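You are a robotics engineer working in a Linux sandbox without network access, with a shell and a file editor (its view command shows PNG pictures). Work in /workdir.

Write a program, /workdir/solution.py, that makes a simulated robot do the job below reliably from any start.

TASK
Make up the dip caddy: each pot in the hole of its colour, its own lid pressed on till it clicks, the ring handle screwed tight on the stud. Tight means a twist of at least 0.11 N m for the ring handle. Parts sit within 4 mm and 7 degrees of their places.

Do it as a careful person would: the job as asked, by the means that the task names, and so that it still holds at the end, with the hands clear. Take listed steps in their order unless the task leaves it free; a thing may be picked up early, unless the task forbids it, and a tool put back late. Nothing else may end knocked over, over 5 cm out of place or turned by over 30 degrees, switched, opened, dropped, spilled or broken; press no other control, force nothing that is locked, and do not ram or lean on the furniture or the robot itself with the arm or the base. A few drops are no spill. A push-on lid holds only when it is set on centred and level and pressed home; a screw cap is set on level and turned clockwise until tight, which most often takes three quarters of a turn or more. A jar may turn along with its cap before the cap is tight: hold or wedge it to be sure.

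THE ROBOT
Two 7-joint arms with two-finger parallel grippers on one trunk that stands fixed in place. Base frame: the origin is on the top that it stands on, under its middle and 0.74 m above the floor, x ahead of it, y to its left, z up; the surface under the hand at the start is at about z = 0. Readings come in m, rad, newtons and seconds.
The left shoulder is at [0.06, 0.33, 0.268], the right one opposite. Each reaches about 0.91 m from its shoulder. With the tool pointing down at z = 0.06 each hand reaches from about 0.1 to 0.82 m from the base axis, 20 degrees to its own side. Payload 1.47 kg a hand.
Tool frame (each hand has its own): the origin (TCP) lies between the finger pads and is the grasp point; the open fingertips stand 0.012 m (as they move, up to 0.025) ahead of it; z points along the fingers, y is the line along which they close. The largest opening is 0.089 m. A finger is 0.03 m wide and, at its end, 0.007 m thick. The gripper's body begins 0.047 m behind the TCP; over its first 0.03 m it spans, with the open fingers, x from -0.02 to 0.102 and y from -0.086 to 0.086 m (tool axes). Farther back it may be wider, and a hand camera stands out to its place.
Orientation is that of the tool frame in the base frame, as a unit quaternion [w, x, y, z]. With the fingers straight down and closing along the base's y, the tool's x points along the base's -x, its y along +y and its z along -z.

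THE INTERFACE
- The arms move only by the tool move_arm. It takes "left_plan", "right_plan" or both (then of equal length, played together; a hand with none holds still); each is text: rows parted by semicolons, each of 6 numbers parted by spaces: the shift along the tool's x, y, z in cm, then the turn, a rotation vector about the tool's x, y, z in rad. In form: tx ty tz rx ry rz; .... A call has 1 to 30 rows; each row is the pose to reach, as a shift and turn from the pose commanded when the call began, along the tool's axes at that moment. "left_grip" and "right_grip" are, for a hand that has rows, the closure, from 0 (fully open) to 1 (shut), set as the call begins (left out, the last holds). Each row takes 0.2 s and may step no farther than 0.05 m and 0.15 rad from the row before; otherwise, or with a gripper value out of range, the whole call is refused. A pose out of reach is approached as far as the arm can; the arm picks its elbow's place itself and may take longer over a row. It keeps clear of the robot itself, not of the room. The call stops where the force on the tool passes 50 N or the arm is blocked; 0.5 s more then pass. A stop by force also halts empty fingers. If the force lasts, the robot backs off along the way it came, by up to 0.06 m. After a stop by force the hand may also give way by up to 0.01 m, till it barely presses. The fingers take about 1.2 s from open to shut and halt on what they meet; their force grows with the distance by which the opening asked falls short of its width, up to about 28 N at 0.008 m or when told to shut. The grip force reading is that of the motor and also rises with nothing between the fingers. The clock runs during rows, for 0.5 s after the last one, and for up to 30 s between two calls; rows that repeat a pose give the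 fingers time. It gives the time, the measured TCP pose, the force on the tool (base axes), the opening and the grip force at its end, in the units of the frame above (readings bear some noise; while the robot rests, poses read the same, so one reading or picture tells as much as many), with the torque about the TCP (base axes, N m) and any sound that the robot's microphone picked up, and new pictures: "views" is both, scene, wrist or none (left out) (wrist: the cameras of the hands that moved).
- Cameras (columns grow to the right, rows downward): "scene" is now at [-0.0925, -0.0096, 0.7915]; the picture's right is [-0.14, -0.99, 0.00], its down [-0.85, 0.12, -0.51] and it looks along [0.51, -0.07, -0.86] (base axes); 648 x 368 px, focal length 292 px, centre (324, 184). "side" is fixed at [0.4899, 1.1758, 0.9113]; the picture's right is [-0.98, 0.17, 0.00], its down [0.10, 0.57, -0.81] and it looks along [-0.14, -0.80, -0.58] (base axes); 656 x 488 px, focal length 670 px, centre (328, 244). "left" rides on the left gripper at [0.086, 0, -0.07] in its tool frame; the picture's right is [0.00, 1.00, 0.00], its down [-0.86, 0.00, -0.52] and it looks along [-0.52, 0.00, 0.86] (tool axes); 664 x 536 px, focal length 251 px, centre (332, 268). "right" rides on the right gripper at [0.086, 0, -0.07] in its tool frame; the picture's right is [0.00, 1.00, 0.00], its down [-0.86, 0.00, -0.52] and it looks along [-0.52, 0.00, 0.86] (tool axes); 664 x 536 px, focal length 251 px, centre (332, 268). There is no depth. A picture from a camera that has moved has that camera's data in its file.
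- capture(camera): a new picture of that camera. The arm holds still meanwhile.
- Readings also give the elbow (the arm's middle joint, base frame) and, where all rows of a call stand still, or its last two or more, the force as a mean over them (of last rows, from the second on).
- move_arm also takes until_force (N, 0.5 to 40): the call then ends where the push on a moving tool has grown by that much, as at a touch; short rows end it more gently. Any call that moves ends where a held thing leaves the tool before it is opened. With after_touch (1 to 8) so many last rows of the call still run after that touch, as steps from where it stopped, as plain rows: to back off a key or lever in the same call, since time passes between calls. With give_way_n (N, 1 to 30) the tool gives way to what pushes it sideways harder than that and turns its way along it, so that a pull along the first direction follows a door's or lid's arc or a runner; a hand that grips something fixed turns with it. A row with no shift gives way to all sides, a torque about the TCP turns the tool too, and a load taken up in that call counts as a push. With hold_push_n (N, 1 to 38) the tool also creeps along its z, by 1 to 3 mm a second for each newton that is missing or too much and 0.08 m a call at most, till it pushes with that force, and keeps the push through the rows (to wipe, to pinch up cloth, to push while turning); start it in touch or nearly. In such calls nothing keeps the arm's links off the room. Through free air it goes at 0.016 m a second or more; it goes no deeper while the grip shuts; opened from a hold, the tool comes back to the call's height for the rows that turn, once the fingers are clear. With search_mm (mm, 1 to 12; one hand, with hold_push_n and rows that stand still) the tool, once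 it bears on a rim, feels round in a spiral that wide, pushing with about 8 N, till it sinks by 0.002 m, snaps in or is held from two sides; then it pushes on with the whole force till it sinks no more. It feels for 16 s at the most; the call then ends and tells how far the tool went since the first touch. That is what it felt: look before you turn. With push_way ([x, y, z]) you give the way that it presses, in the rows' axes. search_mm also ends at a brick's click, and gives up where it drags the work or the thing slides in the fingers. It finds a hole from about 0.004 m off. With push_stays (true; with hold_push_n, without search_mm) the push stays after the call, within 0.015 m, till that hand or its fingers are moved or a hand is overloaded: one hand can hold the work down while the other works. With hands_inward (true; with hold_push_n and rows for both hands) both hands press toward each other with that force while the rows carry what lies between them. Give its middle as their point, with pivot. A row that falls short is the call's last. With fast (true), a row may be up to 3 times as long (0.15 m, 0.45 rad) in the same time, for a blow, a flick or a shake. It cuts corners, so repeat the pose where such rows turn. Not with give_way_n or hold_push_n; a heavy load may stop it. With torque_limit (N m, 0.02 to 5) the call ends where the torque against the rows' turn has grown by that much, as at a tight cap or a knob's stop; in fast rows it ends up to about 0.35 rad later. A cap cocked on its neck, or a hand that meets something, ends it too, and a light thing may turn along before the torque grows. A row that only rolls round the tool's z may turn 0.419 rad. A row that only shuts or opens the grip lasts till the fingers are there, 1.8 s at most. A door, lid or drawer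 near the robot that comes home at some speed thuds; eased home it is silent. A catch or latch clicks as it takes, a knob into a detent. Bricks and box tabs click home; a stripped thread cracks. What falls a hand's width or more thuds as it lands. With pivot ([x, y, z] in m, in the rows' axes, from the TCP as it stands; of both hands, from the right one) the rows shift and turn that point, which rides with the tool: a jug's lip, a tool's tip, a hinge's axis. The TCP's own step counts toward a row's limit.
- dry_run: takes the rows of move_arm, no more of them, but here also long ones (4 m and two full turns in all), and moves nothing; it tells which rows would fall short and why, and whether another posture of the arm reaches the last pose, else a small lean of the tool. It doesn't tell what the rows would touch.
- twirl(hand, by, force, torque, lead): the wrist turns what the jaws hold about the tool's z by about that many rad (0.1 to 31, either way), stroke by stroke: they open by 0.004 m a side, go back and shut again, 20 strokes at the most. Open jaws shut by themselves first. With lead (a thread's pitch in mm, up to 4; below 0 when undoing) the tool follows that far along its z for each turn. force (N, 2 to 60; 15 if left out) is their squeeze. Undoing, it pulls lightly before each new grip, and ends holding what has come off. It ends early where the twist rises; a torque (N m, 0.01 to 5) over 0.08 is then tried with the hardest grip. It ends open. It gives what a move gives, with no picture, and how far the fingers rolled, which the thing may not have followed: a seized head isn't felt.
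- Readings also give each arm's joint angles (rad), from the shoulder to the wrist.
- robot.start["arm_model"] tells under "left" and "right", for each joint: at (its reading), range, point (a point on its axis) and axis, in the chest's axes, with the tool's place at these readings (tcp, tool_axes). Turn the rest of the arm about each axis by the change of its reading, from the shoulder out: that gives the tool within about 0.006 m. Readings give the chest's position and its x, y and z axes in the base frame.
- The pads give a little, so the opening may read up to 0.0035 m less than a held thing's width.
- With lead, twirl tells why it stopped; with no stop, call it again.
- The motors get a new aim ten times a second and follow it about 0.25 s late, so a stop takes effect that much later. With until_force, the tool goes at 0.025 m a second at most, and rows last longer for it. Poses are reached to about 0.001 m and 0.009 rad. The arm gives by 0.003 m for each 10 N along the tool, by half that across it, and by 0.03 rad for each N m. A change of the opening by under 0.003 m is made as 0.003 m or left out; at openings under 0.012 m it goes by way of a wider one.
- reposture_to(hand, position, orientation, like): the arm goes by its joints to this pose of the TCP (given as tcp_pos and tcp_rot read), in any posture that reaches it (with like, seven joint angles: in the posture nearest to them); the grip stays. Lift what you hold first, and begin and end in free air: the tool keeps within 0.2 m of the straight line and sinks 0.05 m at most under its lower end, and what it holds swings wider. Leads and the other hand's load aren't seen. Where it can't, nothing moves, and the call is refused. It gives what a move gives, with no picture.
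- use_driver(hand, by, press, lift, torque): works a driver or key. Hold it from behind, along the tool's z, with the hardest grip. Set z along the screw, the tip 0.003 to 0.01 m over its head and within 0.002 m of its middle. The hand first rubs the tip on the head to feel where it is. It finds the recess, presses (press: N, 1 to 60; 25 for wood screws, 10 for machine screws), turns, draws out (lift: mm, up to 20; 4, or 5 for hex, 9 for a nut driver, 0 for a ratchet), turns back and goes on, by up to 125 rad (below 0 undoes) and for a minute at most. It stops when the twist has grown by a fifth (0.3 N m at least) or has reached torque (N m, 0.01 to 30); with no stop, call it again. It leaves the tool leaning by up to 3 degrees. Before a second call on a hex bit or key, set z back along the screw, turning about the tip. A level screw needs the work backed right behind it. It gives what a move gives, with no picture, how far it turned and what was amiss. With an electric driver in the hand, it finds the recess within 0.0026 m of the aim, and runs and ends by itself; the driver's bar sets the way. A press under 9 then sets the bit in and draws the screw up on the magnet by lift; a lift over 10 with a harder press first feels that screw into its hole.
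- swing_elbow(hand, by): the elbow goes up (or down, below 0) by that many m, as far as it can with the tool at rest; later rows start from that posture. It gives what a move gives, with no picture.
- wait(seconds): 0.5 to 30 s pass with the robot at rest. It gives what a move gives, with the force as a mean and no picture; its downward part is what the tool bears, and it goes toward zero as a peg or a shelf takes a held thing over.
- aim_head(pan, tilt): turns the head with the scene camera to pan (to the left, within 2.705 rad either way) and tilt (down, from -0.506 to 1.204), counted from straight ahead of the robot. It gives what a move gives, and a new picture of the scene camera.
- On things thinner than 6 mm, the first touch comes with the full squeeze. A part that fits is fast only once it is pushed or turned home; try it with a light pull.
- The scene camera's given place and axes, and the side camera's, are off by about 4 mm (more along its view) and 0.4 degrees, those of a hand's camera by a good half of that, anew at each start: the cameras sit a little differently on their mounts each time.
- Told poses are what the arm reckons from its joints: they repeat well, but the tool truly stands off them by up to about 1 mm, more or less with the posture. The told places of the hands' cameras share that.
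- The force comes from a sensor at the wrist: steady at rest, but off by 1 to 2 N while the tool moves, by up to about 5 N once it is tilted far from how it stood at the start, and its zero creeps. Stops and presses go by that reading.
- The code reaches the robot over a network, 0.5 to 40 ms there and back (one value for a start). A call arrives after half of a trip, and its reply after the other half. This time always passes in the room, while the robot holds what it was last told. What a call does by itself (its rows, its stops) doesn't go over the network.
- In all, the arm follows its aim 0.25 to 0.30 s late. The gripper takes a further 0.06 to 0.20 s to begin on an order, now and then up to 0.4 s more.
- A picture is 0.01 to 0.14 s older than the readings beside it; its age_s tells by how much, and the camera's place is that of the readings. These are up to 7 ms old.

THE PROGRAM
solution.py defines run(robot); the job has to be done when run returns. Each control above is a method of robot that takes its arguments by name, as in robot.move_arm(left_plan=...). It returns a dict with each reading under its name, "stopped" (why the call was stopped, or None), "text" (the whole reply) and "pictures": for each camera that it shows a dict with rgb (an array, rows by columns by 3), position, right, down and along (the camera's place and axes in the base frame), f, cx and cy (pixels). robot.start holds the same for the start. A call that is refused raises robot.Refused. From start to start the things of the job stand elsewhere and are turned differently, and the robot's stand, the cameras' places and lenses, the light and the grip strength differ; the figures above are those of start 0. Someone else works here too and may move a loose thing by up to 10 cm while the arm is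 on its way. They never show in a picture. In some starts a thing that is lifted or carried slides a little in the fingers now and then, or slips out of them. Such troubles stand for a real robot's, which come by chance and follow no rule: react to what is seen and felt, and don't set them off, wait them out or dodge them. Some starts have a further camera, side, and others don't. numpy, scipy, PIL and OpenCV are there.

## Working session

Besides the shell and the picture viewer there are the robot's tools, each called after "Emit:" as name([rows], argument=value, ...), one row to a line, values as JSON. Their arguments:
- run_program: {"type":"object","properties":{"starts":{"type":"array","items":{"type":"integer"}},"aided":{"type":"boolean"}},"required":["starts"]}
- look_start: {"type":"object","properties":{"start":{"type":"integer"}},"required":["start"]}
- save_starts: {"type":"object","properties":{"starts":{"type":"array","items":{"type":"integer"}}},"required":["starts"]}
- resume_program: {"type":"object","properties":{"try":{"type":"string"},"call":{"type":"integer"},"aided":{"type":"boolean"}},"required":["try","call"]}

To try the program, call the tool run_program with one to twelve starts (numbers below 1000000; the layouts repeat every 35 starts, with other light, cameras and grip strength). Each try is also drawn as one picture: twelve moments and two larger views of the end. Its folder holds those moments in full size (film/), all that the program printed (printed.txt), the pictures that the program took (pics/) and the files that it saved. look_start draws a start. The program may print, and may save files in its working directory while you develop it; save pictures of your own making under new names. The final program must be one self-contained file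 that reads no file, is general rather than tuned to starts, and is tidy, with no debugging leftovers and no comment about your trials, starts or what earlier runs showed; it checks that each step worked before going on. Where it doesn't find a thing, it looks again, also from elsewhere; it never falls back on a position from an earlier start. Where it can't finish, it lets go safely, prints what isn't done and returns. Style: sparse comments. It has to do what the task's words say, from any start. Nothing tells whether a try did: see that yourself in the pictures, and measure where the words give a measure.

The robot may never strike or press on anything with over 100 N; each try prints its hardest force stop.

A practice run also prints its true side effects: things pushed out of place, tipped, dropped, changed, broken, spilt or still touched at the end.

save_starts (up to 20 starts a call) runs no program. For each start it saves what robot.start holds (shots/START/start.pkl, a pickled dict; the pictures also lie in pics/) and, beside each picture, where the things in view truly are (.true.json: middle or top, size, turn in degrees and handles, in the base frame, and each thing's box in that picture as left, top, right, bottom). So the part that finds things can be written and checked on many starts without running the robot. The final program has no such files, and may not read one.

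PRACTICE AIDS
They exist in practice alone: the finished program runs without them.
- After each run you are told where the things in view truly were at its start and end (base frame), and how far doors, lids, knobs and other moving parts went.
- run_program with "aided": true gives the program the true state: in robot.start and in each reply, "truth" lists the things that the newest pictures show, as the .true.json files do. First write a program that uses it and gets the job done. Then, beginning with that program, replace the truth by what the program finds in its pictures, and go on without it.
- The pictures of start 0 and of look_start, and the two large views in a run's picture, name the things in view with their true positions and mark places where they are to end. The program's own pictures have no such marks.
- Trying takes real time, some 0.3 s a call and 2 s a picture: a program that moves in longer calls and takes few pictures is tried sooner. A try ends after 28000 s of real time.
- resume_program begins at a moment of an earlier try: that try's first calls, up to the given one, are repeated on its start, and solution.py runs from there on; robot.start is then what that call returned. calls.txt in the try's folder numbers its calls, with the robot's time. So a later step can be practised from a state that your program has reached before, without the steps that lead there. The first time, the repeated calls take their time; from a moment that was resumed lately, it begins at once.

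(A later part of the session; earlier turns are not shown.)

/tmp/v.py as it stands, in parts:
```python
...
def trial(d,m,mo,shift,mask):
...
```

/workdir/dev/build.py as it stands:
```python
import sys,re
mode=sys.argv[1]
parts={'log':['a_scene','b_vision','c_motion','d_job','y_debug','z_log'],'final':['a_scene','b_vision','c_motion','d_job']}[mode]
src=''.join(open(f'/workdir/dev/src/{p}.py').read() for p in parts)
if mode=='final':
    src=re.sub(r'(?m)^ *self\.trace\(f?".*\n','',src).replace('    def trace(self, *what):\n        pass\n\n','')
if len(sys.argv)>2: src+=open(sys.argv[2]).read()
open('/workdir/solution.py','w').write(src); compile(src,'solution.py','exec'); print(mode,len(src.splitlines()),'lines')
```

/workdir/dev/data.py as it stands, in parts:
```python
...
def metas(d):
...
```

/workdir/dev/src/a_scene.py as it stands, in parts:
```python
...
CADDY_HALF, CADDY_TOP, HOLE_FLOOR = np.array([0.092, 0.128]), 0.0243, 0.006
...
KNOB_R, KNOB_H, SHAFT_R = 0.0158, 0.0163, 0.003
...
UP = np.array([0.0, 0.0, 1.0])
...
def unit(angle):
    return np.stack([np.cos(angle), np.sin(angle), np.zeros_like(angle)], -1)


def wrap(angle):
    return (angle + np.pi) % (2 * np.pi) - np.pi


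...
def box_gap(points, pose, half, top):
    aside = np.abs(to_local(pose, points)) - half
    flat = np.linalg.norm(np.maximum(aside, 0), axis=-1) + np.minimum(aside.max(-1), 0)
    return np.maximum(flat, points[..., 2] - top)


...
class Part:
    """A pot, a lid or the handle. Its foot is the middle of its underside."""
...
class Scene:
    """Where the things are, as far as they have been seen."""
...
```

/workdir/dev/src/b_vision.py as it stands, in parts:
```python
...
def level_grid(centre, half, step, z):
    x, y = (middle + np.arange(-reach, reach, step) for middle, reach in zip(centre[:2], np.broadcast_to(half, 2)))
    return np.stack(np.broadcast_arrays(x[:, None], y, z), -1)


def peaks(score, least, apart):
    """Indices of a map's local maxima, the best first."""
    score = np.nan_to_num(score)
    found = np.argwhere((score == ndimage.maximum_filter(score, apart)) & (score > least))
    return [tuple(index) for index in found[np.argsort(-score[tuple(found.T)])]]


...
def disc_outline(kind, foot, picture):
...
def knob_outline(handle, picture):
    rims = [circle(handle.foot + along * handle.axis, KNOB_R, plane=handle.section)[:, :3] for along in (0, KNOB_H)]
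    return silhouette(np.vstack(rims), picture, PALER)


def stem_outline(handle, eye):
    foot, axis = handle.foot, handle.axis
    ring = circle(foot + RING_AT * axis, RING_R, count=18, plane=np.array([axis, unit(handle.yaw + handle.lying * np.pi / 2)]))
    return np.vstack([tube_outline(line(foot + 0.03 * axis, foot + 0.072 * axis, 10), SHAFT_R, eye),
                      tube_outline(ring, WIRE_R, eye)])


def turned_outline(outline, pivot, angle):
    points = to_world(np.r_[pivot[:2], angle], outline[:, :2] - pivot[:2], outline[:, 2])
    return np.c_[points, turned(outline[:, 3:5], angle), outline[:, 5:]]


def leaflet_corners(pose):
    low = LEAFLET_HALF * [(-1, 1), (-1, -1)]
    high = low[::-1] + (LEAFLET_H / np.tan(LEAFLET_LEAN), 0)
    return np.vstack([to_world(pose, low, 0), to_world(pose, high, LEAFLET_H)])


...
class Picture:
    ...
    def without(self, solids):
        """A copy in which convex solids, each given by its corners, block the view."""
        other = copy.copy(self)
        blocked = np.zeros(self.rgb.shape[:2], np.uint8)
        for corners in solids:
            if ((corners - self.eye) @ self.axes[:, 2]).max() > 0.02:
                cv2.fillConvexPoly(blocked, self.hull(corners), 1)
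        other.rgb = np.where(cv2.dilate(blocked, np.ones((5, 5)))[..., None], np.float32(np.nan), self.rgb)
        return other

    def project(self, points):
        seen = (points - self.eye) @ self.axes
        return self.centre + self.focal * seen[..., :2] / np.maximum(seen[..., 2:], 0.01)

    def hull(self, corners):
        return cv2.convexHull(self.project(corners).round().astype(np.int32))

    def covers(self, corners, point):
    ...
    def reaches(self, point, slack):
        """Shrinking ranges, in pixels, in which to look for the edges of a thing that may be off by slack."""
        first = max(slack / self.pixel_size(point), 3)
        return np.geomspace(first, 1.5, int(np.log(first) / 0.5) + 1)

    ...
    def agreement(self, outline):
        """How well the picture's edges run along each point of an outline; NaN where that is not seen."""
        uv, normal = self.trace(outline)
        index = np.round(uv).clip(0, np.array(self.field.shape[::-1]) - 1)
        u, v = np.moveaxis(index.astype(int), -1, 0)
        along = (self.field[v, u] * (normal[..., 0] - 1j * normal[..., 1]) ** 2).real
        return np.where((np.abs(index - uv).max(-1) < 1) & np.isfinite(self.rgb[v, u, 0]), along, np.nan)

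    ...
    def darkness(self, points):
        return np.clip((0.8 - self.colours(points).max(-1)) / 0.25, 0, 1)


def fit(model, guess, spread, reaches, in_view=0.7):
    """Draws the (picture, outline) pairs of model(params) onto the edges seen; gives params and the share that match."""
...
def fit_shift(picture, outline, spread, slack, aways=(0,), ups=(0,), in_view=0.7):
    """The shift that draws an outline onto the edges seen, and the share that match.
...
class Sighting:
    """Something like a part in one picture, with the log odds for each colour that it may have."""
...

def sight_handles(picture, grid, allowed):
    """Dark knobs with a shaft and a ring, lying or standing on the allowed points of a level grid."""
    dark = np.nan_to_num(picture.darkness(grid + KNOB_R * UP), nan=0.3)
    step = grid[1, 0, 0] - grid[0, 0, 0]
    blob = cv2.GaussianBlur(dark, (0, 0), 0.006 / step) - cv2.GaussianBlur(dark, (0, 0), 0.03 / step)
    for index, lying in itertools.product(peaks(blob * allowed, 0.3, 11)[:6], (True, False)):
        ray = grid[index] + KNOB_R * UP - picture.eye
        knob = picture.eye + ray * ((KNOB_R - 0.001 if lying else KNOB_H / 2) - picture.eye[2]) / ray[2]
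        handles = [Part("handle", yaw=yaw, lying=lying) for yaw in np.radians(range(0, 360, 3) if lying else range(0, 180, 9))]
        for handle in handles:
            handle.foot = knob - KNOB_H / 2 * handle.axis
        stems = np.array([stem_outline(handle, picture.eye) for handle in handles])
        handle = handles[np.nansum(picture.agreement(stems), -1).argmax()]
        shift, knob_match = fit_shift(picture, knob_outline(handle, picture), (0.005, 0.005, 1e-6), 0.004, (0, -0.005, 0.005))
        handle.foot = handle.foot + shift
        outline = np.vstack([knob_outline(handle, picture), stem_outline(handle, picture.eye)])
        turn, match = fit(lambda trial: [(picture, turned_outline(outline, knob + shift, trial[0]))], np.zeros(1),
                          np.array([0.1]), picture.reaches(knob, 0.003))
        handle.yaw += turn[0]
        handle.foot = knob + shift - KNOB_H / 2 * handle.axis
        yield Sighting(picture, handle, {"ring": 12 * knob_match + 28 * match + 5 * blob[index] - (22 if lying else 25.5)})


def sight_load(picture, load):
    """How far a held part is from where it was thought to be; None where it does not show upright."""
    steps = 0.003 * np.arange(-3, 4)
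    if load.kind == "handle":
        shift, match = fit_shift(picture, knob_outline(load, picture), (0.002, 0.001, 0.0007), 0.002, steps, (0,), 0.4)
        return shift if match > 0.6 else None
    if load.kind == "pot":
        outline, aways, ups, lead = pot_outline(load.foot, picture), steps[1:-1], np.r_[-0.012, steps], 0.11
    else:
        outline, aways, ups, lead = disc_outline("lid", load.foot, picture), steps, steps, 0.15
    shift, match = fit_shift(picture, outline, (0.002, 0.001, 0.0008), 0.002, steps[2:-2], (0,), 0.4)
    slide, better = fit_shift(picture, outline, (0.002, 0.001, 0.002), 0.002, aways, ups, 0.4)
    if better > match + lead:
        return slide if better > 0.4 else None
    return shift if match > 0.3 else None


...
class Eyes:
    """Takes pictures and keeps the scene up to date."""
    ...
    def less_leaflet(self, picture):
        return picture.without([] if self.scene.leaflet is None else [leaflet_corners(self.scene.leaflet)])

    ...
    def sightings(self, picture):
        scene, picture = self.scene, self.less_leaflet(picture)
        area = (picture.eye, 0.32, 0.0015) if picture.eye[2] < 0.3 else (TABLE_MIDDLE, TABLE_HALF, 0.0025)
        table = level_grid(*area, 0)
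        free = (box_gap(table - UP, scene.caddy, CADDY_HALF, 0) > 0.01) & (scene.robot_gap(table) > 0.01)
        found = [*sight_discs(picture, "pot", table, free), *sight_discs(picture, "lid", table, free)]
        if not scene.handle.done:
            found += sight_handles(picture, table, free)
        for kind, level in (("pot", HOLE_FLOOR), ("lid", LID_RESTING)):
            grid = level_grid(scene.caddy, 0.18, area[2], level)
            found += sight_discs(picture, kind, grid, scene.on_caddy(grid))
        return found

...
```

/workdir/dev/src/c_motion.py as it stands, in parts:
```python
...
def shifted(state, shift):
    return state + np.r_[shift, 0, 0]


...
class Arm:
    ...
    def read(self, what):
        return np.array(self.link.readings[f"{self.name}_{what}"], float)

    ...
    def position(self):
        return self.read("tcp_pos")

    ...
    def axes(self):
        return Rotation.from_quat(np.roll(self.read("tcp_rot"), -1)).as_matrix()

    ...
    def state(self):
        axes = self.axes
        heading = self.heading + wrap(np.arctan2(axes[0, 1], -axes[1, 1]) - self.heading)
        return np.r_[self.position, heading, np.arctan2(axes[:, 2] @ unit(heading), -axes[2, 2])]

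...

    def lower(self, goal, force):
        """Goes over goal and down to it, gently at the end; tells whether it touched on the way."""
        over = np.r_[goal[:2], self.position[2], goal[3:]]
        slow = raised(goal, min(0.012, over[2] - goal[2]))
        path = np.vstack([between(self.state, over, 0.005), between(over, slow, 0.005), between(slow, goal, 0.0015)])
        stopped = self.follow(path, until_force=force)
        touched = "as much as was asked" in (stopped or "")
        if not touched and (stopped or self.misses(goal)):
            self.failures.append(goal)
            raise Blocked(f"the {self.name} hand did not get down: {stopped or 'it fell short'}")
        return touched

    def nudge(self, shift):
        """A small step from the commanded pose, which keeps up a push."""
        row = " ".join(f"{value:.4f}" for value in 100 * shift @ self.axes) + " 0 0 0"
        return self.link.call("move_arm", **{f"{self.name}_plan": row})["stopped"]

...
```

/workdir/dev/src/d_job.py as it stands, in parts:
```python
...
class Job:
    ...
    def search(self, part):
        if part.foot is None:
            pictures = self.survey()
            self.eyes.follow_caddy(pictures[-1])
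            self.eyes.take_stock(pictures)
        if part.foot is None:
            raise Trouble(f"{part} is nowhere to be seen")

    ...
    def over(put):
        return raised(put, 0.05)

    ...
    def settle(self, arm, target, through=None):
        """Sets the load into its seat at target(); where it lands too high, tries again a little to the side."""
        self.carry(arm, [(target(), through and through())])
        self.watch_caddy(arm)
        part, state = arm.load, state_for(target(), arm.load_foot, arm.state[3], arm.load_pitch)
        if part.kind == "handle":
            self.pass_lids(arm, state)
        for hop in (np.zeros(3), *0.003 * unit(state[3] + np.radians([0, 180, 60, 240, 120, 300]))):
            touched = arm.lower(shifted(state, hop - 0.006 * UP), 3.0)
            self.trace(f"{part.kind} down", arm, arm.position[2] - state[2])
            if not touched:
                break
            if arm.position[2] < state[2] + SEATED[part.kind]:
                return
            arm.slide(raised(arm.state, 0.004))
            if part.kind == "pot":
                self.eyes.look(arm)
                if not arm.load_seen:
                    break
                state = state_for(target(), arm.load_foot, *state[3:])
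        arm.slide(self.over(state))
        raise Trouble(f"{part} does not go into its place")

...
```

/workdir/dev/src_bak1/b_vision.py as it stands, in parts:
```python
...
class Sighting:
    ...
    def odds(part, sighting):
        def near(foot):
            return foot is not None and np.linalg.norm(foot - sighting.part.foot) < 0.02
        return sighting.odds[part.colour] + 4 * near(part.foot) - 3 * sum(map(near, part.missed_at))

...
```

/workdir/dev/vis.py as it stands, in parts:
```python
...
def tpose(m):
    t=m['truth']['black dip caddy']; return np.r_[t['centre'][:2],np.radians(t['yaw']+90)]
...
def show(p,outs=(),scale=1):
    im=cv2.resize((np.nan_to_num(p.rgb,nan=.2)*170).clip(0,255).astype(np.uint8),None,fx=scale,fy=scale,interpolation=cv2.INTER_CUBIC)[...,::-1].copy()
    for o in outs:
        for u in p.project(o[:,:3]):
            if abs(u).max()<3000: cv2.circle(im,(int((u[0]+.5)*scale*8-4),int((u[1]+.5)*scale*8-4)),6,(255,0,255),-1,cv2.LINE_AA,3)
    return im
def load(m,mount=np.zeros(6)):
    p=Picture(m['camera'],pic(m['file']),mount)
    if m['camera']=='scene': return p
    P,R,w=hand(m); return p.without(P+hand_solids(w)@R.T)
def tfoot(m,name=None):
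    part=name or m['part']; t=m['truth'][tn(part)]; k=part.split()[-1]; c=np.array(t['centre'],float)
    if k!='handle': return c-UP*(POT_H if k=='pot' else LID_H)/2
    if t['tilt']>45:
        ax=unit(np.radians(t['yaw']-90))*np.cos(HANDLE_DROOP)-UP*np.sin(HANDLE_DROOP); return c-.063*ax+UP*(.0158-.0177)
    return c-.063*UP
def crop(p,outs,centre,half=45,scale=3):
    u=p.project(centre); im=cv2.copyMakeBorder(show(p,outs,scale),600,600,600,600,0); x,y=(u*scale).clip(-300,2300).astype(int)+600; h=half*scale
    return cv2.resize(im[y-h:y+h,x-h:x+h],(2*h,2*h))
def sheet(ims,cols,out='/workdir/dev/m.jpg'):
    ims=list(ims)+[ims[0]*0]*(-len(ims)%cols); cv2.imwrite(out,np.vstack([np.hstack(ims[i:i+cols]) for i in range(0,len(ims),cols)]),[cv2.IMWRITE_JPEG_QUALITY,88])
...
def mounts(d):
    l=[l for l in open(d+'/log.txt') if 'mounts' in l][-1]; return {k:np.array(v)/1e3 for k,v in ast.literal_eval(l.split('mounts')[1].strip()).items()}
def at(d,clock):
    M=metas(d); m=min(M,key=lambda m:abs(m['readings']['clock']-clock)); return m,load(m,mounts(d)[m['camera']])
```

View /workdir/dev/m.jpg

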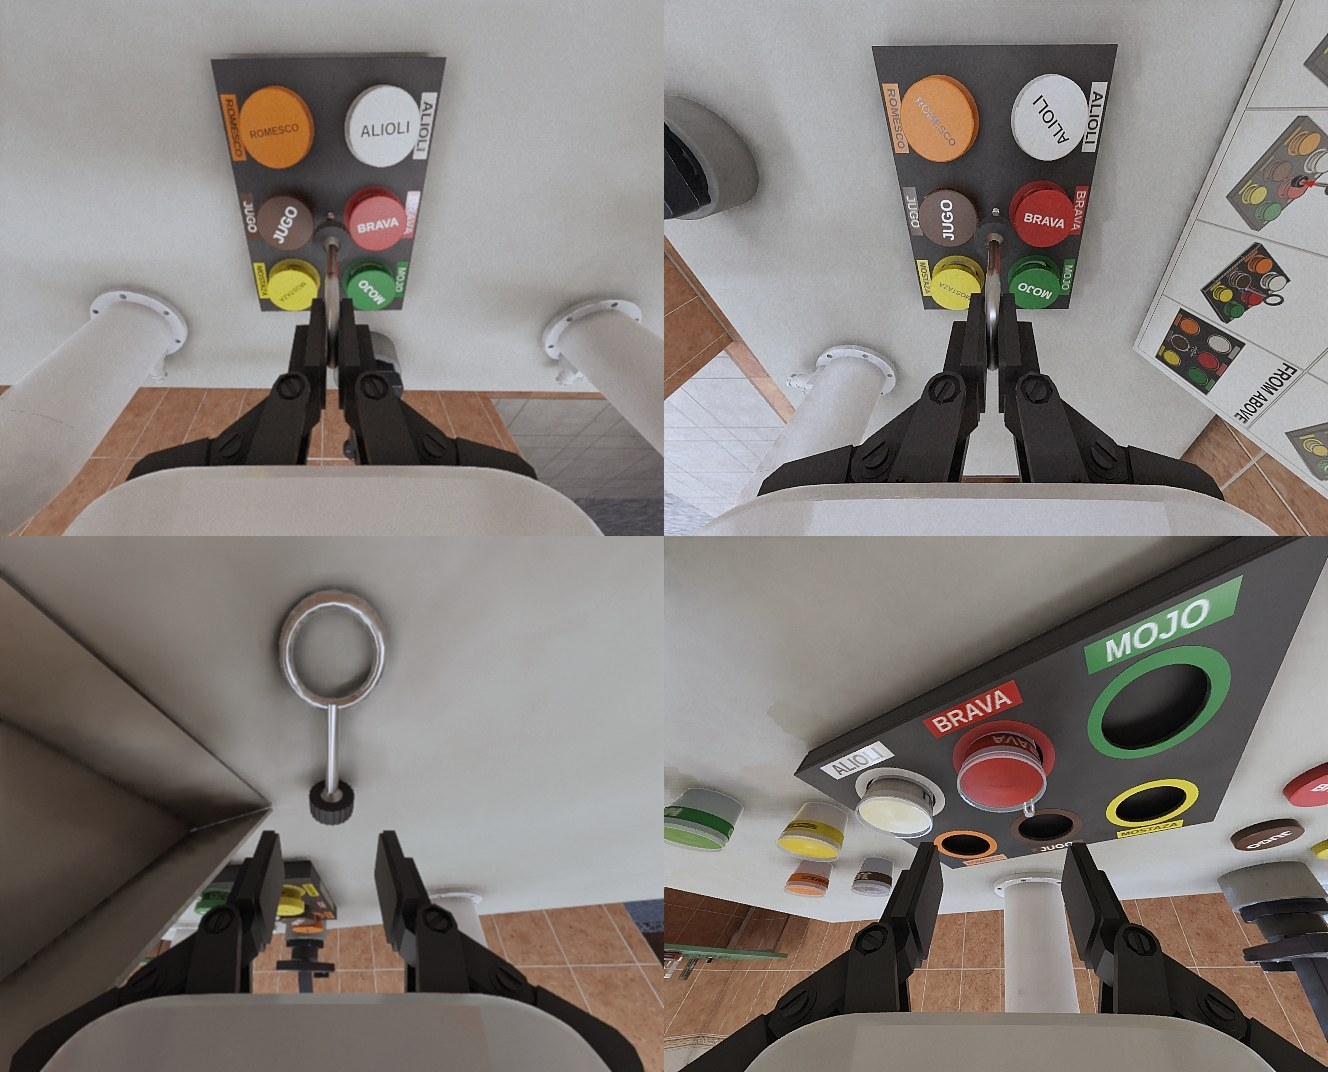

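```bash
cd /workdir && grep -n " 558\.[0-9]" runs/032_start110/calls.txt | cut -c1-200; grep -n " 481\.[0-9]" runs/032_start116/calls.txt | cut -c1-200; cat > /tmp/x1.py <<'E'

def run(robot):
    job = Job(robot)
    arm = min(job.arms, key=lambda a: a.position[2])
    for i in range(13):
        arm.nudge(-0.001 * UP)
        print(i, arm.position, arm.read("force"), arm.read("moment"))
        if arm.read("force")[2] > 8: break
E
python3 dev/build.py log /tmp/x1.py
```

```text
448:448 558.7 s move_arm
370:370 481.7 s move_arm
log 1770 lines
```

Emit:
resume_program(try="runs/032_start110", call=448, aided=true)

```text
start 110: the program ran to its end; ended at 568 s after 13 calls; force stops 0; side effects: dip handle is still touched; picture: runs/033_start110/film.png
truly, at the start (base frame, m): black dip caddy middle [0.236, 0.059, 0.019], turned -178.0 degrees; garlic dip pot middle [0.137, 0.219, 0.02], turned 42.0 degrees; hot dip pot middle [0.268, 0.229, 0.02], turned 66.0 degrees; herb dip pot middle [0.392, 0.381, 0.02], turned 52.0 degrees; almond dip pot middle [0.543, 0.296, 0.02], turned 146.0 degrees; gravy dip pot middle [0.408, 0.274, 0.02], turned -120.0 degrees; mustard dip pot middle [0.37, 0.198, 0.02], turned -95.0 degrees; white dip lid middle [0.416, -0.101, 0.005], turned 176.0 degrees; red dip lid middle [0.299, -0.232, 0.005], turned -117.0 degrees; green dip lid middle [0.221, -0.124, 0.005], turned 6.0 degrees; orange dip lid middle [0.556, -0.357, 0.005], turned -140.0 degrees; brown dip lid middle [0.325, -0.125, 0.005], turned -27.0 degrees; yellow dip lid middle [0.188, -0.271, 0.005], turned 152.0 degrees; ring handle middle [0.448, -0.268, 0.01], turned -128.0 degrees; leaflet middle [0.569, 0.004, 0.133], turned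 -90.0 degrees
truly, at the end (base frame, m): black dip caddy middle [0.236, 0.059, 0.019], turned -178.0 degrees; hot dip pot middle [0.237, 0.014, 0.026], turned 26.0 degrees; herb dip pot middle [0.158, 0.011, 0.026], turned -28.0 degrees; almond dip pot middle [0.314, 0.105, 0.026], turned 41.0 degrees; gravy dip pot middle [0.234, 0.103, 0.026], turned -161.0 degrees; mustard dip pot middle [0.156, 0.1, 0.026], turned -114.0 degrees; white dip lid middle [0.317, 0.018, 0.044], turned -84.0 degrees; red dip lid middle [0.237, 0.014, 0.044], turned -77.0 degrees; green dip lid middle [0.158, 0.011, 0.044], turned 44.0 degrees; orange dip lid middle [0.314, 0.105, 0.044], turned -80.0 degrees; brown dip lid middle [0.234, 0.103, 0.044], turned -29.0 degrees; yellow dip lid middle [0.156, 0.1, 0.044], turned 132.0 degrees; ring handle middle [0.236, 0.059, 0.092], turned -178.0 degrees; leaflet middle [0.572, 0.004, 0.133], turned -91.0 degrees
0 [0.2362 0.0593 0.1661] [ 0.2  0.  -0.3] [0.01 0.03 0.01]
1 [0.2362 0.0593 0.1662] [ 0.2 -0.2 -0.3] [0.01 0.03 0.01]
2 [0.2363 0.0593 0.1649] [ 0.2  0.  -0.4] [0.01 0.01 0.01]
3 [0.2362 0.0583 0.1637] [-0.1  0.  -0.2] [ 0.   -0.02  0.01]
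4 [0.2359 0.0592 0.1624] [-0.3  0.  -0.1] [ 0.02 -0.05  0.01]
5 [0.2359 0.0594 0.1615] [-0.3  0.  -0.4] [ 0.01 -0.05  0.01]
6 [0.2359 0.0585 0.161 ] [ 0.   0.2 -0.6] [-0.03  0.03  0.01]
7 [0.2358 0.0586 0.1594] [ 0.   0.1 -0.2] [-0.01  0.01  0.01]
8 [0.2357 0.0586 0.1592] [ 0.   0.1 -0.2] [-0.01  0.    0.01]
9 [0.2356 0.0589 0.1578] [ 0.  -0.2 -0.3] [0.04 0.   0.01]
10 [0.2357 0.0588 0.1565] [-0.1 -0.4 -0.3] [ 0.06 -0.01  0.01]
11 [0.2352 0.0592 0.1548] [-2.9  0.1 -0.5] [ 0.04 -0.24 -0.01]
12 [0.2352 0.0592 0.1548] [-2.9  0.   0.2] [0.02 0.17 0.03]
```

```bash
cd /workdir && cat > /tmp/v2.py <<'E'
exec(open('/workdir/dev/vis.py').read())
import re
def scene_for(d,m):
    sc=Scene(); sc.caddy=tpose(m)
    l=[l for l in open(d+'/log.txt') if l.startswith('STOCK')][0]
    sc.leaflet=np.array(re.search(r'leaflet \[([^\]]*)\]',l).group(1).split(),float)
    return sc
d='/workdir/runs/032_start121'; m,p=at(d,587); sc=scene_for(d,m); print(sc.leaflet,m['truth']['leaflet'])
e=Eyes(None,sc); q=e.less_leaflet(p); a=show(q)
print([(s.part.kind,s.part.foot.round(3),{k:round(v,1) for k,v in s.odds.items()}) for s in e.sightings(p) if s.part.kind=='handle'])
print((leaflet_corners(sc.leaflet)-p.eye)@p.axes)
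d='/workdir/runs/032_start122'; m,p=at(d,151.4); sc=scene_for(d,m); e=Eyes(None,sc)
print(tfoot(m,'the red pot'))
for s in e.sightings(p):
    if max(s.odds.values())>-4: print(s.part.kind,s.part.foot.round(3),{k:round(v,1) for k,v in s.odds.items() if v>-5})
f=tfoot(m,'the red pot')
sheet([a,show(p,[disc_outline('pot',f,p)])],2)
E
python3 /tmp/v2.py
```

```text
[ 0.546 -0.038 -0.049] {'name': 'leaflet', 'centre': [0.543, -0.037, 0.133], 'size': [0.42, 0.193, 0.265], 'yaw': -92.0, 'tilt': 0, 'foot_top_z': [0.0, 0.265]}
[('handle', array([ 0.428, -0.305,  0.016]), {'ring': np.float64(-7.3)}), ('handle', array([ 0.427, -0.292, -0.   ]), {'ring': np.float64(-10.7)}), ('handle', array([ 0.36 , -0.216,  0.016]), {'ring': np.float64(-8.4)}), ('handle', array([ 0.332, -0.196,  0.   ]), {'ring': np.float64(-11.3)}), ('handle', array([ 0.464, -0.246,  0.016]), {'ring': np.float64(-12.5)}), ('handle', array([ 0.467, -0.234,  0.   ]), {'ring': np.float64(-18.1)}), ('handle', array([ 0.528, -0.346,  0.016]), {'ring': np.float64(-12.0)}), ('handle', array([ 0.515, -0.339, -0.   ]), {'ring': np.float64(-16.6)}), ('handle', array([ 0.573, -0.27 ,  0.016]), {'ring': np.float64(-15.9)}), ('handle', array([ 0.566, -0.26 , -0.   ]), {'ring': np.float64(-22.2)}), ('handle', array([ 0.546, -0.334,  0.016]), {'ring': np.float64(-15.5)}), ('handle', array([ 0.535, -0.33 ,  0.   ]), {'ring': np.float64(-19.8)})]
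[[-0.43094589  0.10522338  0.35660516]
 [-0.04938674  0.00217007  0.21450441]
 [-0.10374004  0.1493377  -0.03816921]
 [-0.4852992   0.25239101  0.10393154]]
[0.374 0.277 0.006]
```

```bash
cd /workdir && cat >> /tmp/v2.py <<'E'
sheet([a,show(e.less_leaflet(p),[disc_outline('pot',f,p)])],2); print((leaflet_corners(sc.leaflet)-p.eye)@p.axes)
E
python3 /tmp/v2.py | tail -4
```

```text
[[-0.28860897 -0.0816036   0.11587875]
 [ 0.11732576 -0.14245688  0.02691881]
 [ 0.08155896 -0.00165597 -0.23260457]
 [-0.32437577  0.05919731 -0.14364463]]
```

View /workdir/dev/m.jpg

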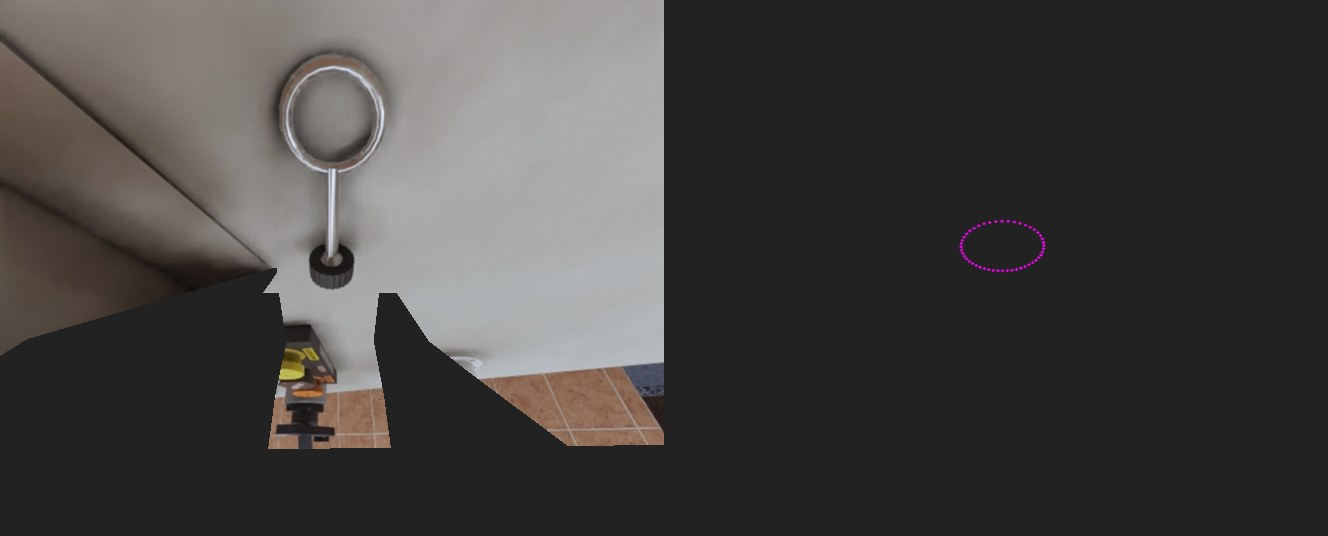

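```bash
cd /workdir && python3 - <<'E'
p='dev/src/b_vision.py'; s=open(p).read()
s=s.replace('''        for corners in solids:
            if ((corners - self.eye) @ self.axes[:, 2]).max() > 0.02:
                cv2.fillConvexPoly(blocked, self.hull(corners), 1)
''','''        for corners in solids:
            cv2.fillConvexPoly(blocked, self.hull(corners), 1)
''')
s=s.replace('''        return cv2.convexHull(self.project(corners).round().astype(np.int32))
''','''        """The pixels that bound a convex solid, as far as it lies before the camera."""
        depth = (corners - self.eye) @ self.axes[:, 2] - 0.01
        ahead = depth > 0
        if not ahead.any():
            return np.full((3, 1, 2), -99, np.int32)
        share = (depth[ahead, None] / (depth[ahead, None] - depth[~ahead]))[..., None]
        cuts = (1 - share) * corners[ahead, None] + share * corners[~ahead]
        return cv2.convexHull(self.project(np.vstack([corners[ahead], *cuts])).round().astype(np.int32))
''')
open(p,'w').write(s)
p='dev/src/c_motion.py'; s=open(p).read()
s=s.replace('''    def lower(self, goal, force):
        """Goes over goal and down to it, gently at the end; tells whether it touched on the way."""''','''    def lower(self, goal, force, gently=0.012):
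        """Goes over goal and down to it, gently for the last stretch; tells whether it touched on the way."""''')
s=s.replace("min(0.012, over[2] - goal[2])","min(gently, over[2] - goal[2])")
open(p,'w').write(s)
p='dev/src/d_job.py'; s=open(p).read()
s=s.replace('''        for hop in (np.zeros(3), *0.003 * unit(state[3] + np.radians([0, 180, 60, 240, 120, 300]))):
            touched = arm.lower(shifted(state, hop - 0.006 * UP), 3.0)
''','''        for hop in (*np.zeros((2, 3)), *0.0028 * unit(state[3] + np.radians([0, 180, 60, 240, 120, 300]))):
            touched = arm.lower(shifted(state, hop - 0.006 * UP), 3.0, gently=0.027)
''')
open(p,'w').write(s)
E
cat > /tmp/v3.py <<'E'
exec(open('/workdir/dev/vis.py').read())
d='/workdir/runs/032_start121'; m,p=at(d,587); print(tfoot(m),m['truth']['ring handle'])
table=level_grid(p.eye,.32,.0015,0)
S=list(sight_handles(p,table,np.ones(table.shape[:2],bool)))
S=[s for s in S if np.linalg.norm(s.part.foot-tfoot(m))<.03]
for s in S: print(s.part,s.part.foot,np.degrees(s.part.yaw),s.odds)
h=S[0].part
t=Part('handle',foot=tfoot(m),yaw=np.radians(m['truth']['ring handle']['yaw']-90),lying=True)
sheet([crop(p,[knob_outline(x,p),stem_outline(x,p.eye)],x.foot+.06*x.axis,150,2) for x in(h,t)],2)
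E
python3 /tmp/v3.py;  python3 /tmp/v2.py | tail -9 | head -5; python3 /tmp/v3.py >/dev/null
```

```text
[ 0.43578893 -0.29664375  0.01577777] {'name': 'ring handle', 'centre': [0.491, -0.326, 0.01], 'size': [0.05, 0.032, 0.126], 'yaw': 62.0, 'tilt': 97, 'foot_top_z': [-0.013, 0.034]}
the ring handle [ 0.42806736 -0.30460054  0.01579323] 42.10556755871859 {'ring': np.float64(-7.372471688918111)}
the ring handle [ 0.42693207 -0.29185839 -0.        ] 159.0406866535437 {'ring': np.float64(-10.766631148720075)}
pot [ 0.39   0.547 -0.   ] {'green': np.float64(1.4)}
lid [ 0.173  0.065 -0.   ] {'brown': np.float64(-3.0)}
handle [0.247 0.473 0.016] {'ring': np.float64(-3.9)}
pot [0.367 0.354 0.006] {'white': np.float64(7.9)}
pot [0.374 0.278 0.006] {'red': np.float64(8.4), 'orange': np.float64(-4.2)}
```

View /workdir/dev/m.jpg

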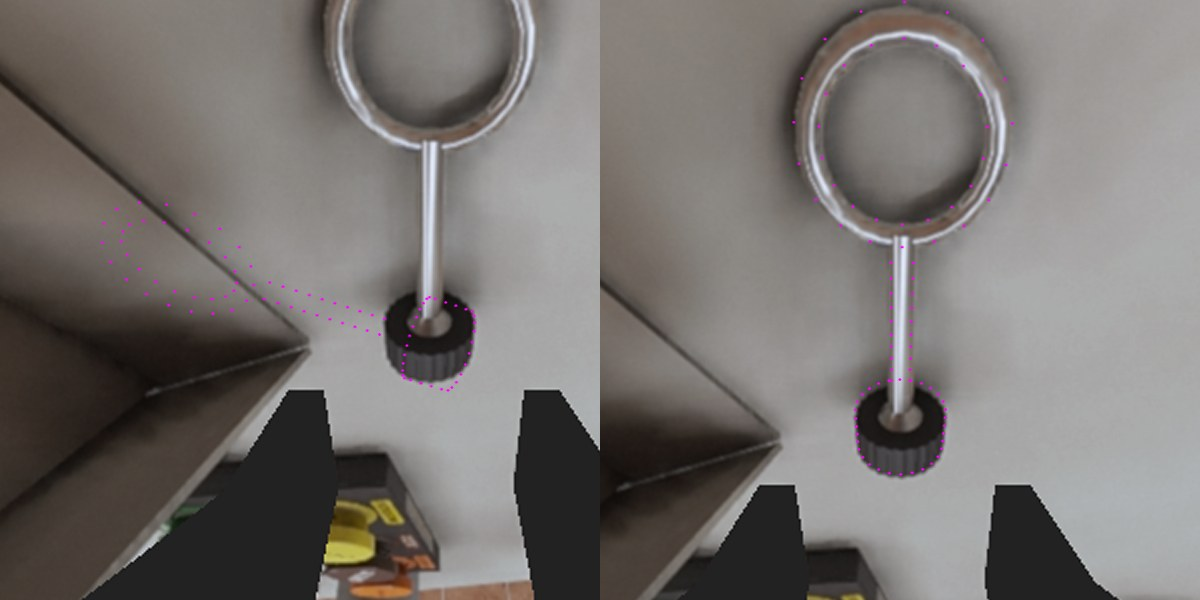

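```bash
cd /workdir && python3 - <<'E'
p='dev/src/b_vision.py'; s=open(p).read()
old=s[s.index('def sight_handles('):s.index('def sight_load(')]
new='''def guess_handle(picture, spot, lying):
    """The handle whose knob shows at a spot and whose stem agrees best with the picture."""
    ray = spot + KNOB_R * UP - picture.eye
    knob = picture.eye + ray * ((KNOB_R - 0.001 if lying else KNOB_H / 2) - picture.eye[2]) / ray[2]
    handles = [Part("handle", yaw=yaw, lying=lying) for yaw in np.radians(range(0, 360, 3) if lying else range(0, 180, 9))]
    for handle in handles:
        handle.foot = knob - KNOB_H / 2 * handle.axis
    stems = np.array([stem_outline(handle, picture.eye) for handle in handles])
    return handles[np.nansum(picture.agreement(stems), -1).argmax()]


def sight_handles(picture, grid, allowed, expected):
    """Dark knobs with a shaft and a ring, lying or standing on the allowed points of a level grid."""
    dark = np.nan_to_num(picture.darkness(grid + KNOB_R * UP), nan=0.3)
    step = grid[1, 0, 0] - grid[0, 0, 0]
    blob = cv2.GaussianBlur(dark, (0, 0), 0.006 / step) - cv2.GaussianBlur(dark, (0, 0), 0.03 / step)
    for index in peaks(blob * allowed, 0.3, 11)[:6]:
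        guesses = [guess_handle(picture, grid[index], lying) for lying in (True, False)]
        if expected.foot is not None and np.linalg.norm((expected.foot - grid[index])[:2]) < 0.025:
            guesses.append(replace(expected))
        for handle in guesses:
            shift, knob_match = fit_shift(picture, knob_outline(handle, picture), (0.005, 0.005, 1e-6), 0.004, (0, -0.005, 0.005))
            handle.foot = handle.foot + shift
            knob = handle.foot + KNOB_H / 2 * handle.axis
            outline = np.vstack([knob_outline(handle, picture), stem_outline(handle, picture.eye)])
            turn, match = fit(lambda trial: [(picture, turned_outline(outline, knob, trial[0]))], np.zeros(1),
                              np.array([0.1]), picture.reaches(knob, 0.003))
            handle.yaw += turn[0]
            handle.foot = knob - KNOB_H / 2 * handle.axis
            odds = 12 * knob_match + 28 * match + 5 * blob[index] - (22 if handle.lying else 25.5)
            yield Sighting(picture, handle, {"ring": odds})


'''
s=s.replace(old,new).replace("sight_handles(picture, table, free)","sight_handles(picture, table, free, scene.handle)")
open(p,'w').write(s)
E
cat > /tmp/v4.py <<'E'
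exec(open('/workdir/dev/vis.py').read())
rng=np.random.default_rng(0); R=[]
for d in sorted(glob.glob('/workdir/runs/0[23]*_start*')):
    if not os.path.exists(d+'/states'): continue
    try: M=metas(d); mo=mounts(d)
    except Exception: continue
    for m in M:
        if m['tag']=='grab' and m['part']=='the ring handle' and 'ring handle' in m['seen']:
            p=load(m,mo[m['camera']]); t=m['truth']['ring handle']; lying=t['tilt']>45; f=tfoot(m)
            yaw=np.radians(t['yaw']-90*lying)
            table=level_grid(p.eye,.32,.0015,0); free=box_gap(table-UP,tpose(m),CADDY_HALF,0)>.01
            row=[]
            for ex in (Part('handle'),Part('handle',foot=f+np.r_[rng.normal(0,.0015,2),0],yaw=yaw+rng.normal(0,.02),lying=lying)):
                S=list(sight_handles(p,table,free,ex)); s=max(S,key=lambda s:s.odds['ring'])
                row+=[s.odds['ring'],1e3*np.linalg.norm((s.part.foot-f)[:2]),np.degrees(wrap((s.part.yaw-yaw)*(2-lying))/(2-lying))]
            R.append(np.r_[lying,row])
            if min(row[0],row[3])<3 or max(row[1],row[4])>2.5: print(d[-12:],m['readings']['clock'],lying,np.round(row,1))
R=np.array(R)
for l in(0,1): r=R[R[:,0]==l]; print(l,len(r),np.median(abs(r),0).round(1),r.min(0).round(1))
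E
python3 /tmp/v4.py
```

```text
/020_start10 505.3 False [ 2.1  0.7 -0.4  2.1  0.7 -0.4]
/020_start11 444.2 True [2.5 1.  0.3 2.5 1.  0.3]
/020_start11 474.4 False [ 3.   1.1 -1.6  4.1  1.  -1.3]
/020_start14 452.1 True [2.9 1.4 1.1 2.9 1.4 1.1]
/020_start15 536.3 True [2.5 1.1 2.9 2.5 1.1 2.9]
/020_start15 560.0 False [ 1.1  0.8 -9.2  2.7  0.8 -0.7]
/020_start16 606.0 True [-1.8  7.5  1.   2.3  2.   0.3]
/020_start18 771.9 True [1.4 0.9 1.8 2.  0.9 0.6]
/020_start18 794.8 False [3.1 2.8 9.3 5.2 2.7 2.1]
s/020_start8 458.1 True [ 2.6  1.3 -3.2  6.4  1.1 -1.2]
s/020_start8 479.2 True [ 2.   3.7 -0.8  2.   3.7 -0.8]
s/020_start8 504.0 False [-0.6  0.4 -6.1  3.5  0.4  0.8]
/026_start16 528.3 True [  -6.7  108.5 -179.1    3.1    3.8    0. ]
/026_start16 587.9 True [ 2.6  1.1  0.5  3.3  1.4 -0.8]
/026_start16 612.6 True [-0.2  2.  -2.6  2.3  1.5  0.4]
/026_start16 652.3 False [ 2.4  0.9 -4.9  4.   1.   1.9]
/026_start21 538.5 True [ 0.5  2.2 -3.1  0.7  1.3  0.8]
/026_start22 487.9 True [-0.6  2.6  4.7  1.8  2.6 -0.1]
/026_start22 512.7 False [  0.8   1.5 -15.3   3.4   1.4   0.3]
/026_start22 514.7 False [ 2.6  0.5  0.   3.7  0.6 -0.4]
/026_start27 559.1 False [ 0.7  1.2 -6.6  4.   0.9  0.1]
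/026_start29 507.2 True [ 0.4  1.3 -4.1  1.4  0.5 -0.2]
/026_start29 537.7 False [ 0.8  0.4 10.5  3.3  0.3 -0.5]
/026_start31 484.5 False [2.3 0.6 0.8 2.9 0.6 0.4]
028_start105 451.8 True [2.8 1.7 0.6 3.2 1.8 1.1]
028_start105 479.4 False [ 1.8  0.4 -9.9  3.2  0.3  0.5]
028_start106 543.1 False [  0.4   0.7 -11.    2.8   0.7   0.4]
028_start108 513.5 True [ 0.8  1.3 -2.9  4.1  0.9  1.2]
028_start108 536.9 False [ 1.7  0.7 -6.3  3.3  0.6 -0.1]
028_start109 573.0 False [ 1.3  0.2 -9.3  4.   0.2  1.6]
028_start111 549.5 True [-0.3  1.1  1.4 -0.3  1.1  1.4]
028_start111 551.7 True [1.8 1.6 1.6 1.8 1.6 1.6]
028_start111 579.3 False [  1.    0.7 -16.4   2.9   0.9   0.9]
028_start112 496.9 True [1.1 0.9 3.  1.1 0.9 3. ]
028_start112 531.5 False [1.3 0.9 5.9 4.5 0.9 0.7]
028_start113 526.4 True [1.9 2.1 3.  1.9 2.1 3. ]
028_start115 499.4 True [ 0.4  2.3  2.8  2.8  0.9 -0.9]
028_start116 557.0 False [ 1.7  0.5  8.9  2.5  0.4 -0.4]
032_start110 499.8 True [ 0.   1.4  2.1  3.7  1.8 -1.6]
032_start110 540.5 False [0.8 0.7 8.4 3.1 0.7 0.6]
032_start114 472.9 True [ 1.9  0.5 -0.5  1.9  0.5 -0.5]
032_start114 518.0 True [ 2.3  3.2 -0.   3.2  2.1 -1.5]
032_start116 463.6 False [ 0.2  0.8 -6.8  2.   0.9 -0.2]
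032_start117 503.8 True [1.2 1.  0.9 1.7 1.  0.6]
032_start117 528.1 False [ 2.4  0.2 -2.8  2.4  0.2 -2.8]
032_start118 451.4 True [2.  2.1 2.  2.  2.1 2. ]
032_start118 475.2 False [ 1.9  0.5 -2.3  3.6  0.5 -0.3]
032_start119 499.3 True [ 1.8  0.5  1.2  2.2  0.6 -0.9]
032_start120 501.2 True [-2.2  2.9 -2.8  1.1  2.   0.4]
032_start120 525.5 False [ 2.9  1.1 -0.5  2.9  1.1 -0.5]
032_start121 587.2 True [-7.4 11.1 70.1  6.2  2.8 -0.8]
032_start121 643.2 True [ 1.6  1.2 -0.4  1.6  1.2 -0.4]
032_start121 667.8 True [-0.4  0.8 -2.2  0.7  0.6 -0.5]
032_start121 710.0 False [  0.2   0.5 -20.7   3.1   0.5   0.4]
032_start149 466.3 True [ 2.4  0.6 -1.2  2.4  0.6 -1.2]
032_start149 515.6 False [ 1.2  0.5  6.8  2.4  0.5 -0.1]
/032_start44 475.1 True [1.6 1.5 3.4 1.6 1.5 3.4]
/032_start44 525.3 False [  1.6   0.4 -19.4   4.4   0.3  -0.2]
0 42 [0.  2.4 0.7 5.7 3.8 0.7 0.5] [  0.   -0.6   0.1 -20.7   2.    0.1  -2.8]
1 65 [1.  3.3 1.4 1.5 3.3 1.3 1.1] [   1.    -7.4    0.1 -179.1   -0.3    0.1   -3. ]
```

```bash
cd /workdir && python3 - <<'E'
import re,glob,numpy as np
for d in sorted(glob.glob('runs/032*'))[:7]:
    out={'left':[],'right':[]}
    for l in open(d+'/moves.txt'):
        m=re.match(r'(\S+) (\w+) rows \d+ tcp (\[.*?\]) q (\[.*?\])',l); t,n,p,q=float(m[1]),m[2],eval(m[3]),eval(m[4])
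        if abs(p[1])>.8 and abs(p[2]-.27)<.01: out[n].append(f"{t:.0f}:{q[0]:.1f},{q[1]:.1f},{q[2]:.1f}")
    print(d[5:]); [print('  ',n,' '.join(v)) for n,v in out.items()]
E
python3 -c "
import pickle; s=pickle.load(open('/workdir/shots/0/start.pkl','rb')); a=s['arm_model']['right']
print(a.keys() if isinstance(a,dict) else type(a)); print([j['range'] for j in a['joints']] if 'joints' in a else a)"; grep -h "fell short" runs/02[068]*/log.txt runs/032*/log.txt | grep TROUBLE | wc -l;  grep -c "BLOCKED" runs/02[68]*/log.txt runs/032*/log.txt | grep -v ":0"
```

```text
032_start110
   left 25:-0.8,0.2,-0.7 279:-0.6,0.2,-0.9 454:-0.5,0.2,-0.9 528:1.7,-0.9,-2.8 535:-1.3,0.1,-0.1 536:-1.3,0.1,-0.1 683:-0.9,0.2,-0.6
   right 11:-0.3,0.4,-1.3 40:1.0,-0.2,-2.3 69:-0.3,0.4,-1.3 280:-0.3,0.4,-1.3 451:-0.3,0.5,-1.4
032_start114
   left 19:-0.5,0.3,-1.0 144:0.7,-0.4,-1.8 223:0.6,-0.4,-1.8 258:0.6,-0.7,-1.6 511:0.6,-0.7,-1.6 542:0.9,-0.2,-2.1
   right 6:-1.2,0.1,-0.2 35:-1.1,0.2,-0.4 58:-1.8,0.2,0.4 146:-1.8,0.2,0.4 221:-2.5,0.5,1.4 259:-2.5,0.5,1.4 503:-1.3,0.9,-0.4 510:-1.3,0.1,-0.1 544:-1.3,0.1,-0.1 680:-0.7,0.2,-0.7
032_start116
   left 24:0.7,-0.4,-1.9 232:-0.3,0.4,-1.4
   right 11:-0.3,0.4,-1.2 39:0.6,-0.9,-1.5 64:0.6,-0.9,-1.4 65:0.6,-0.9,-1.4 233:0.6,-0.9,-1.4 601:-0.6,0.2,-0.9
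032_start117
   left 20:-0.7,0.2,-0.7 240:-0.9,0.2,-0.6 356:-0.9,0.2,-0.6 400:-0.8,0.2,-0.6
   right 6:-2.4,0.3,1.1 35:-1.8,0.2,0.4 62:-1.4,0.1,-0.0 63:-1.4,0.1,-0.0 241:-1.4,0.1,-0.0 354:-1.3,0.1,-0.1 402:-1.3,0.1,-0.1 657:-0.3,0.3,-1.2
032_start118
   left 26:-0.5,0.3,-1.1 238:0.7,-1.1,-1.3
   right 12:0.8,-0.3,-2.1 42:1.0,-0.2,-2.3 67:-0.1,0.4,-1.3 68:-0.3,0.4,-1.3 239:-0.3,0.4,-1.3 608:-0.2,0.5,-1.4 610:-0.3,0.5,-1.4
032_start119
   left 25:0.6,-0.7,-1.6 235:0.6,-0.8,-1.5 276:-1.4,0.1,-0.0 278:-1.4,0.1,-0.0 321:-1.4,0.1,-0.1
   right 11:-0.5,0.2,-1.0 40:0.6,-0.5,-1.8 68:0.6,-0.8,-1.5 237:0.6,-0.8,-1.5 270:0.7,-1.3,-1.2 273:-1.3,0.1,-0.1 649:-0.6,0.2,-0.9
032_start120
   left 20:-0.8,0.2,-0.7 236:-0.7,0.2,-0.8 317:-0.7,0.2,-0.8 367:-1.0,0.2,-0.5
   right 6:-1.4,0.1,-0.0 36:-1.3,0.1,-0.2 61:-2.1,0.2,0.8 238:-2.1,0.2,0.8 315:-2.2,0.2,0.9 369:-2.2,0.2,0.9 661:-0.4,0.3,-1.1 662:-0.4,0.3,-1.1
dict_keys(['at', 'range', 'point', 'axis', 'slides', 'tcp', 'tool_axes'])
{'at': [1.33361, -0.67893, -0.75468, 2.14047, -0.44611, 1.53606, -2.42304], 'range': [[-3.05433, 3.05433], [-2.02458, 2.05949], [-3.05433, 3.05433], [-0.05236, 3.15905], [-3.05433, 3.05433], [-1.65806, 3.10669], [-3.05433, 3.05433]], 'point': [[0.06, -0.33, 0.0], [0.06, -0.33, 0.0], [0.0168, -0.5088, 0.2281], [0.0587, -0.4884, 0.2521], [0.3402, -0.2866, 0.3102], [0.3402, -0.2866, 0.3102], [0.3975, -0.2367, 0.2132]], 'axis': [[0.0, 0.0, 1.0], [-0.972, 0.235, 0.0], [-0.1476, -0.6104, 0.7782], [-0.5829, 0.6893, 0.4302], [0.7524, 0.6578, -0.0345], [-0.6582, 0.7529, -0.0011], [0.001, -0.0007, -1.0]], 'slides': [False, False, False, False, False, False, False], 'tcp': [0.3977, -0.2368, 0.0634], 'tool_axes': [[-1.0, 0.0001, -0.001], [0.0001, 1.0, -0.0007], [0.001, -0.0007, -1.0]]}
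3
runs/026_start25/log.txt:1
runs/028_start106/log.txt:1
```

```bash
cd /workdir && python3 dev/build.py log
```

```text
log 1778 lines
```

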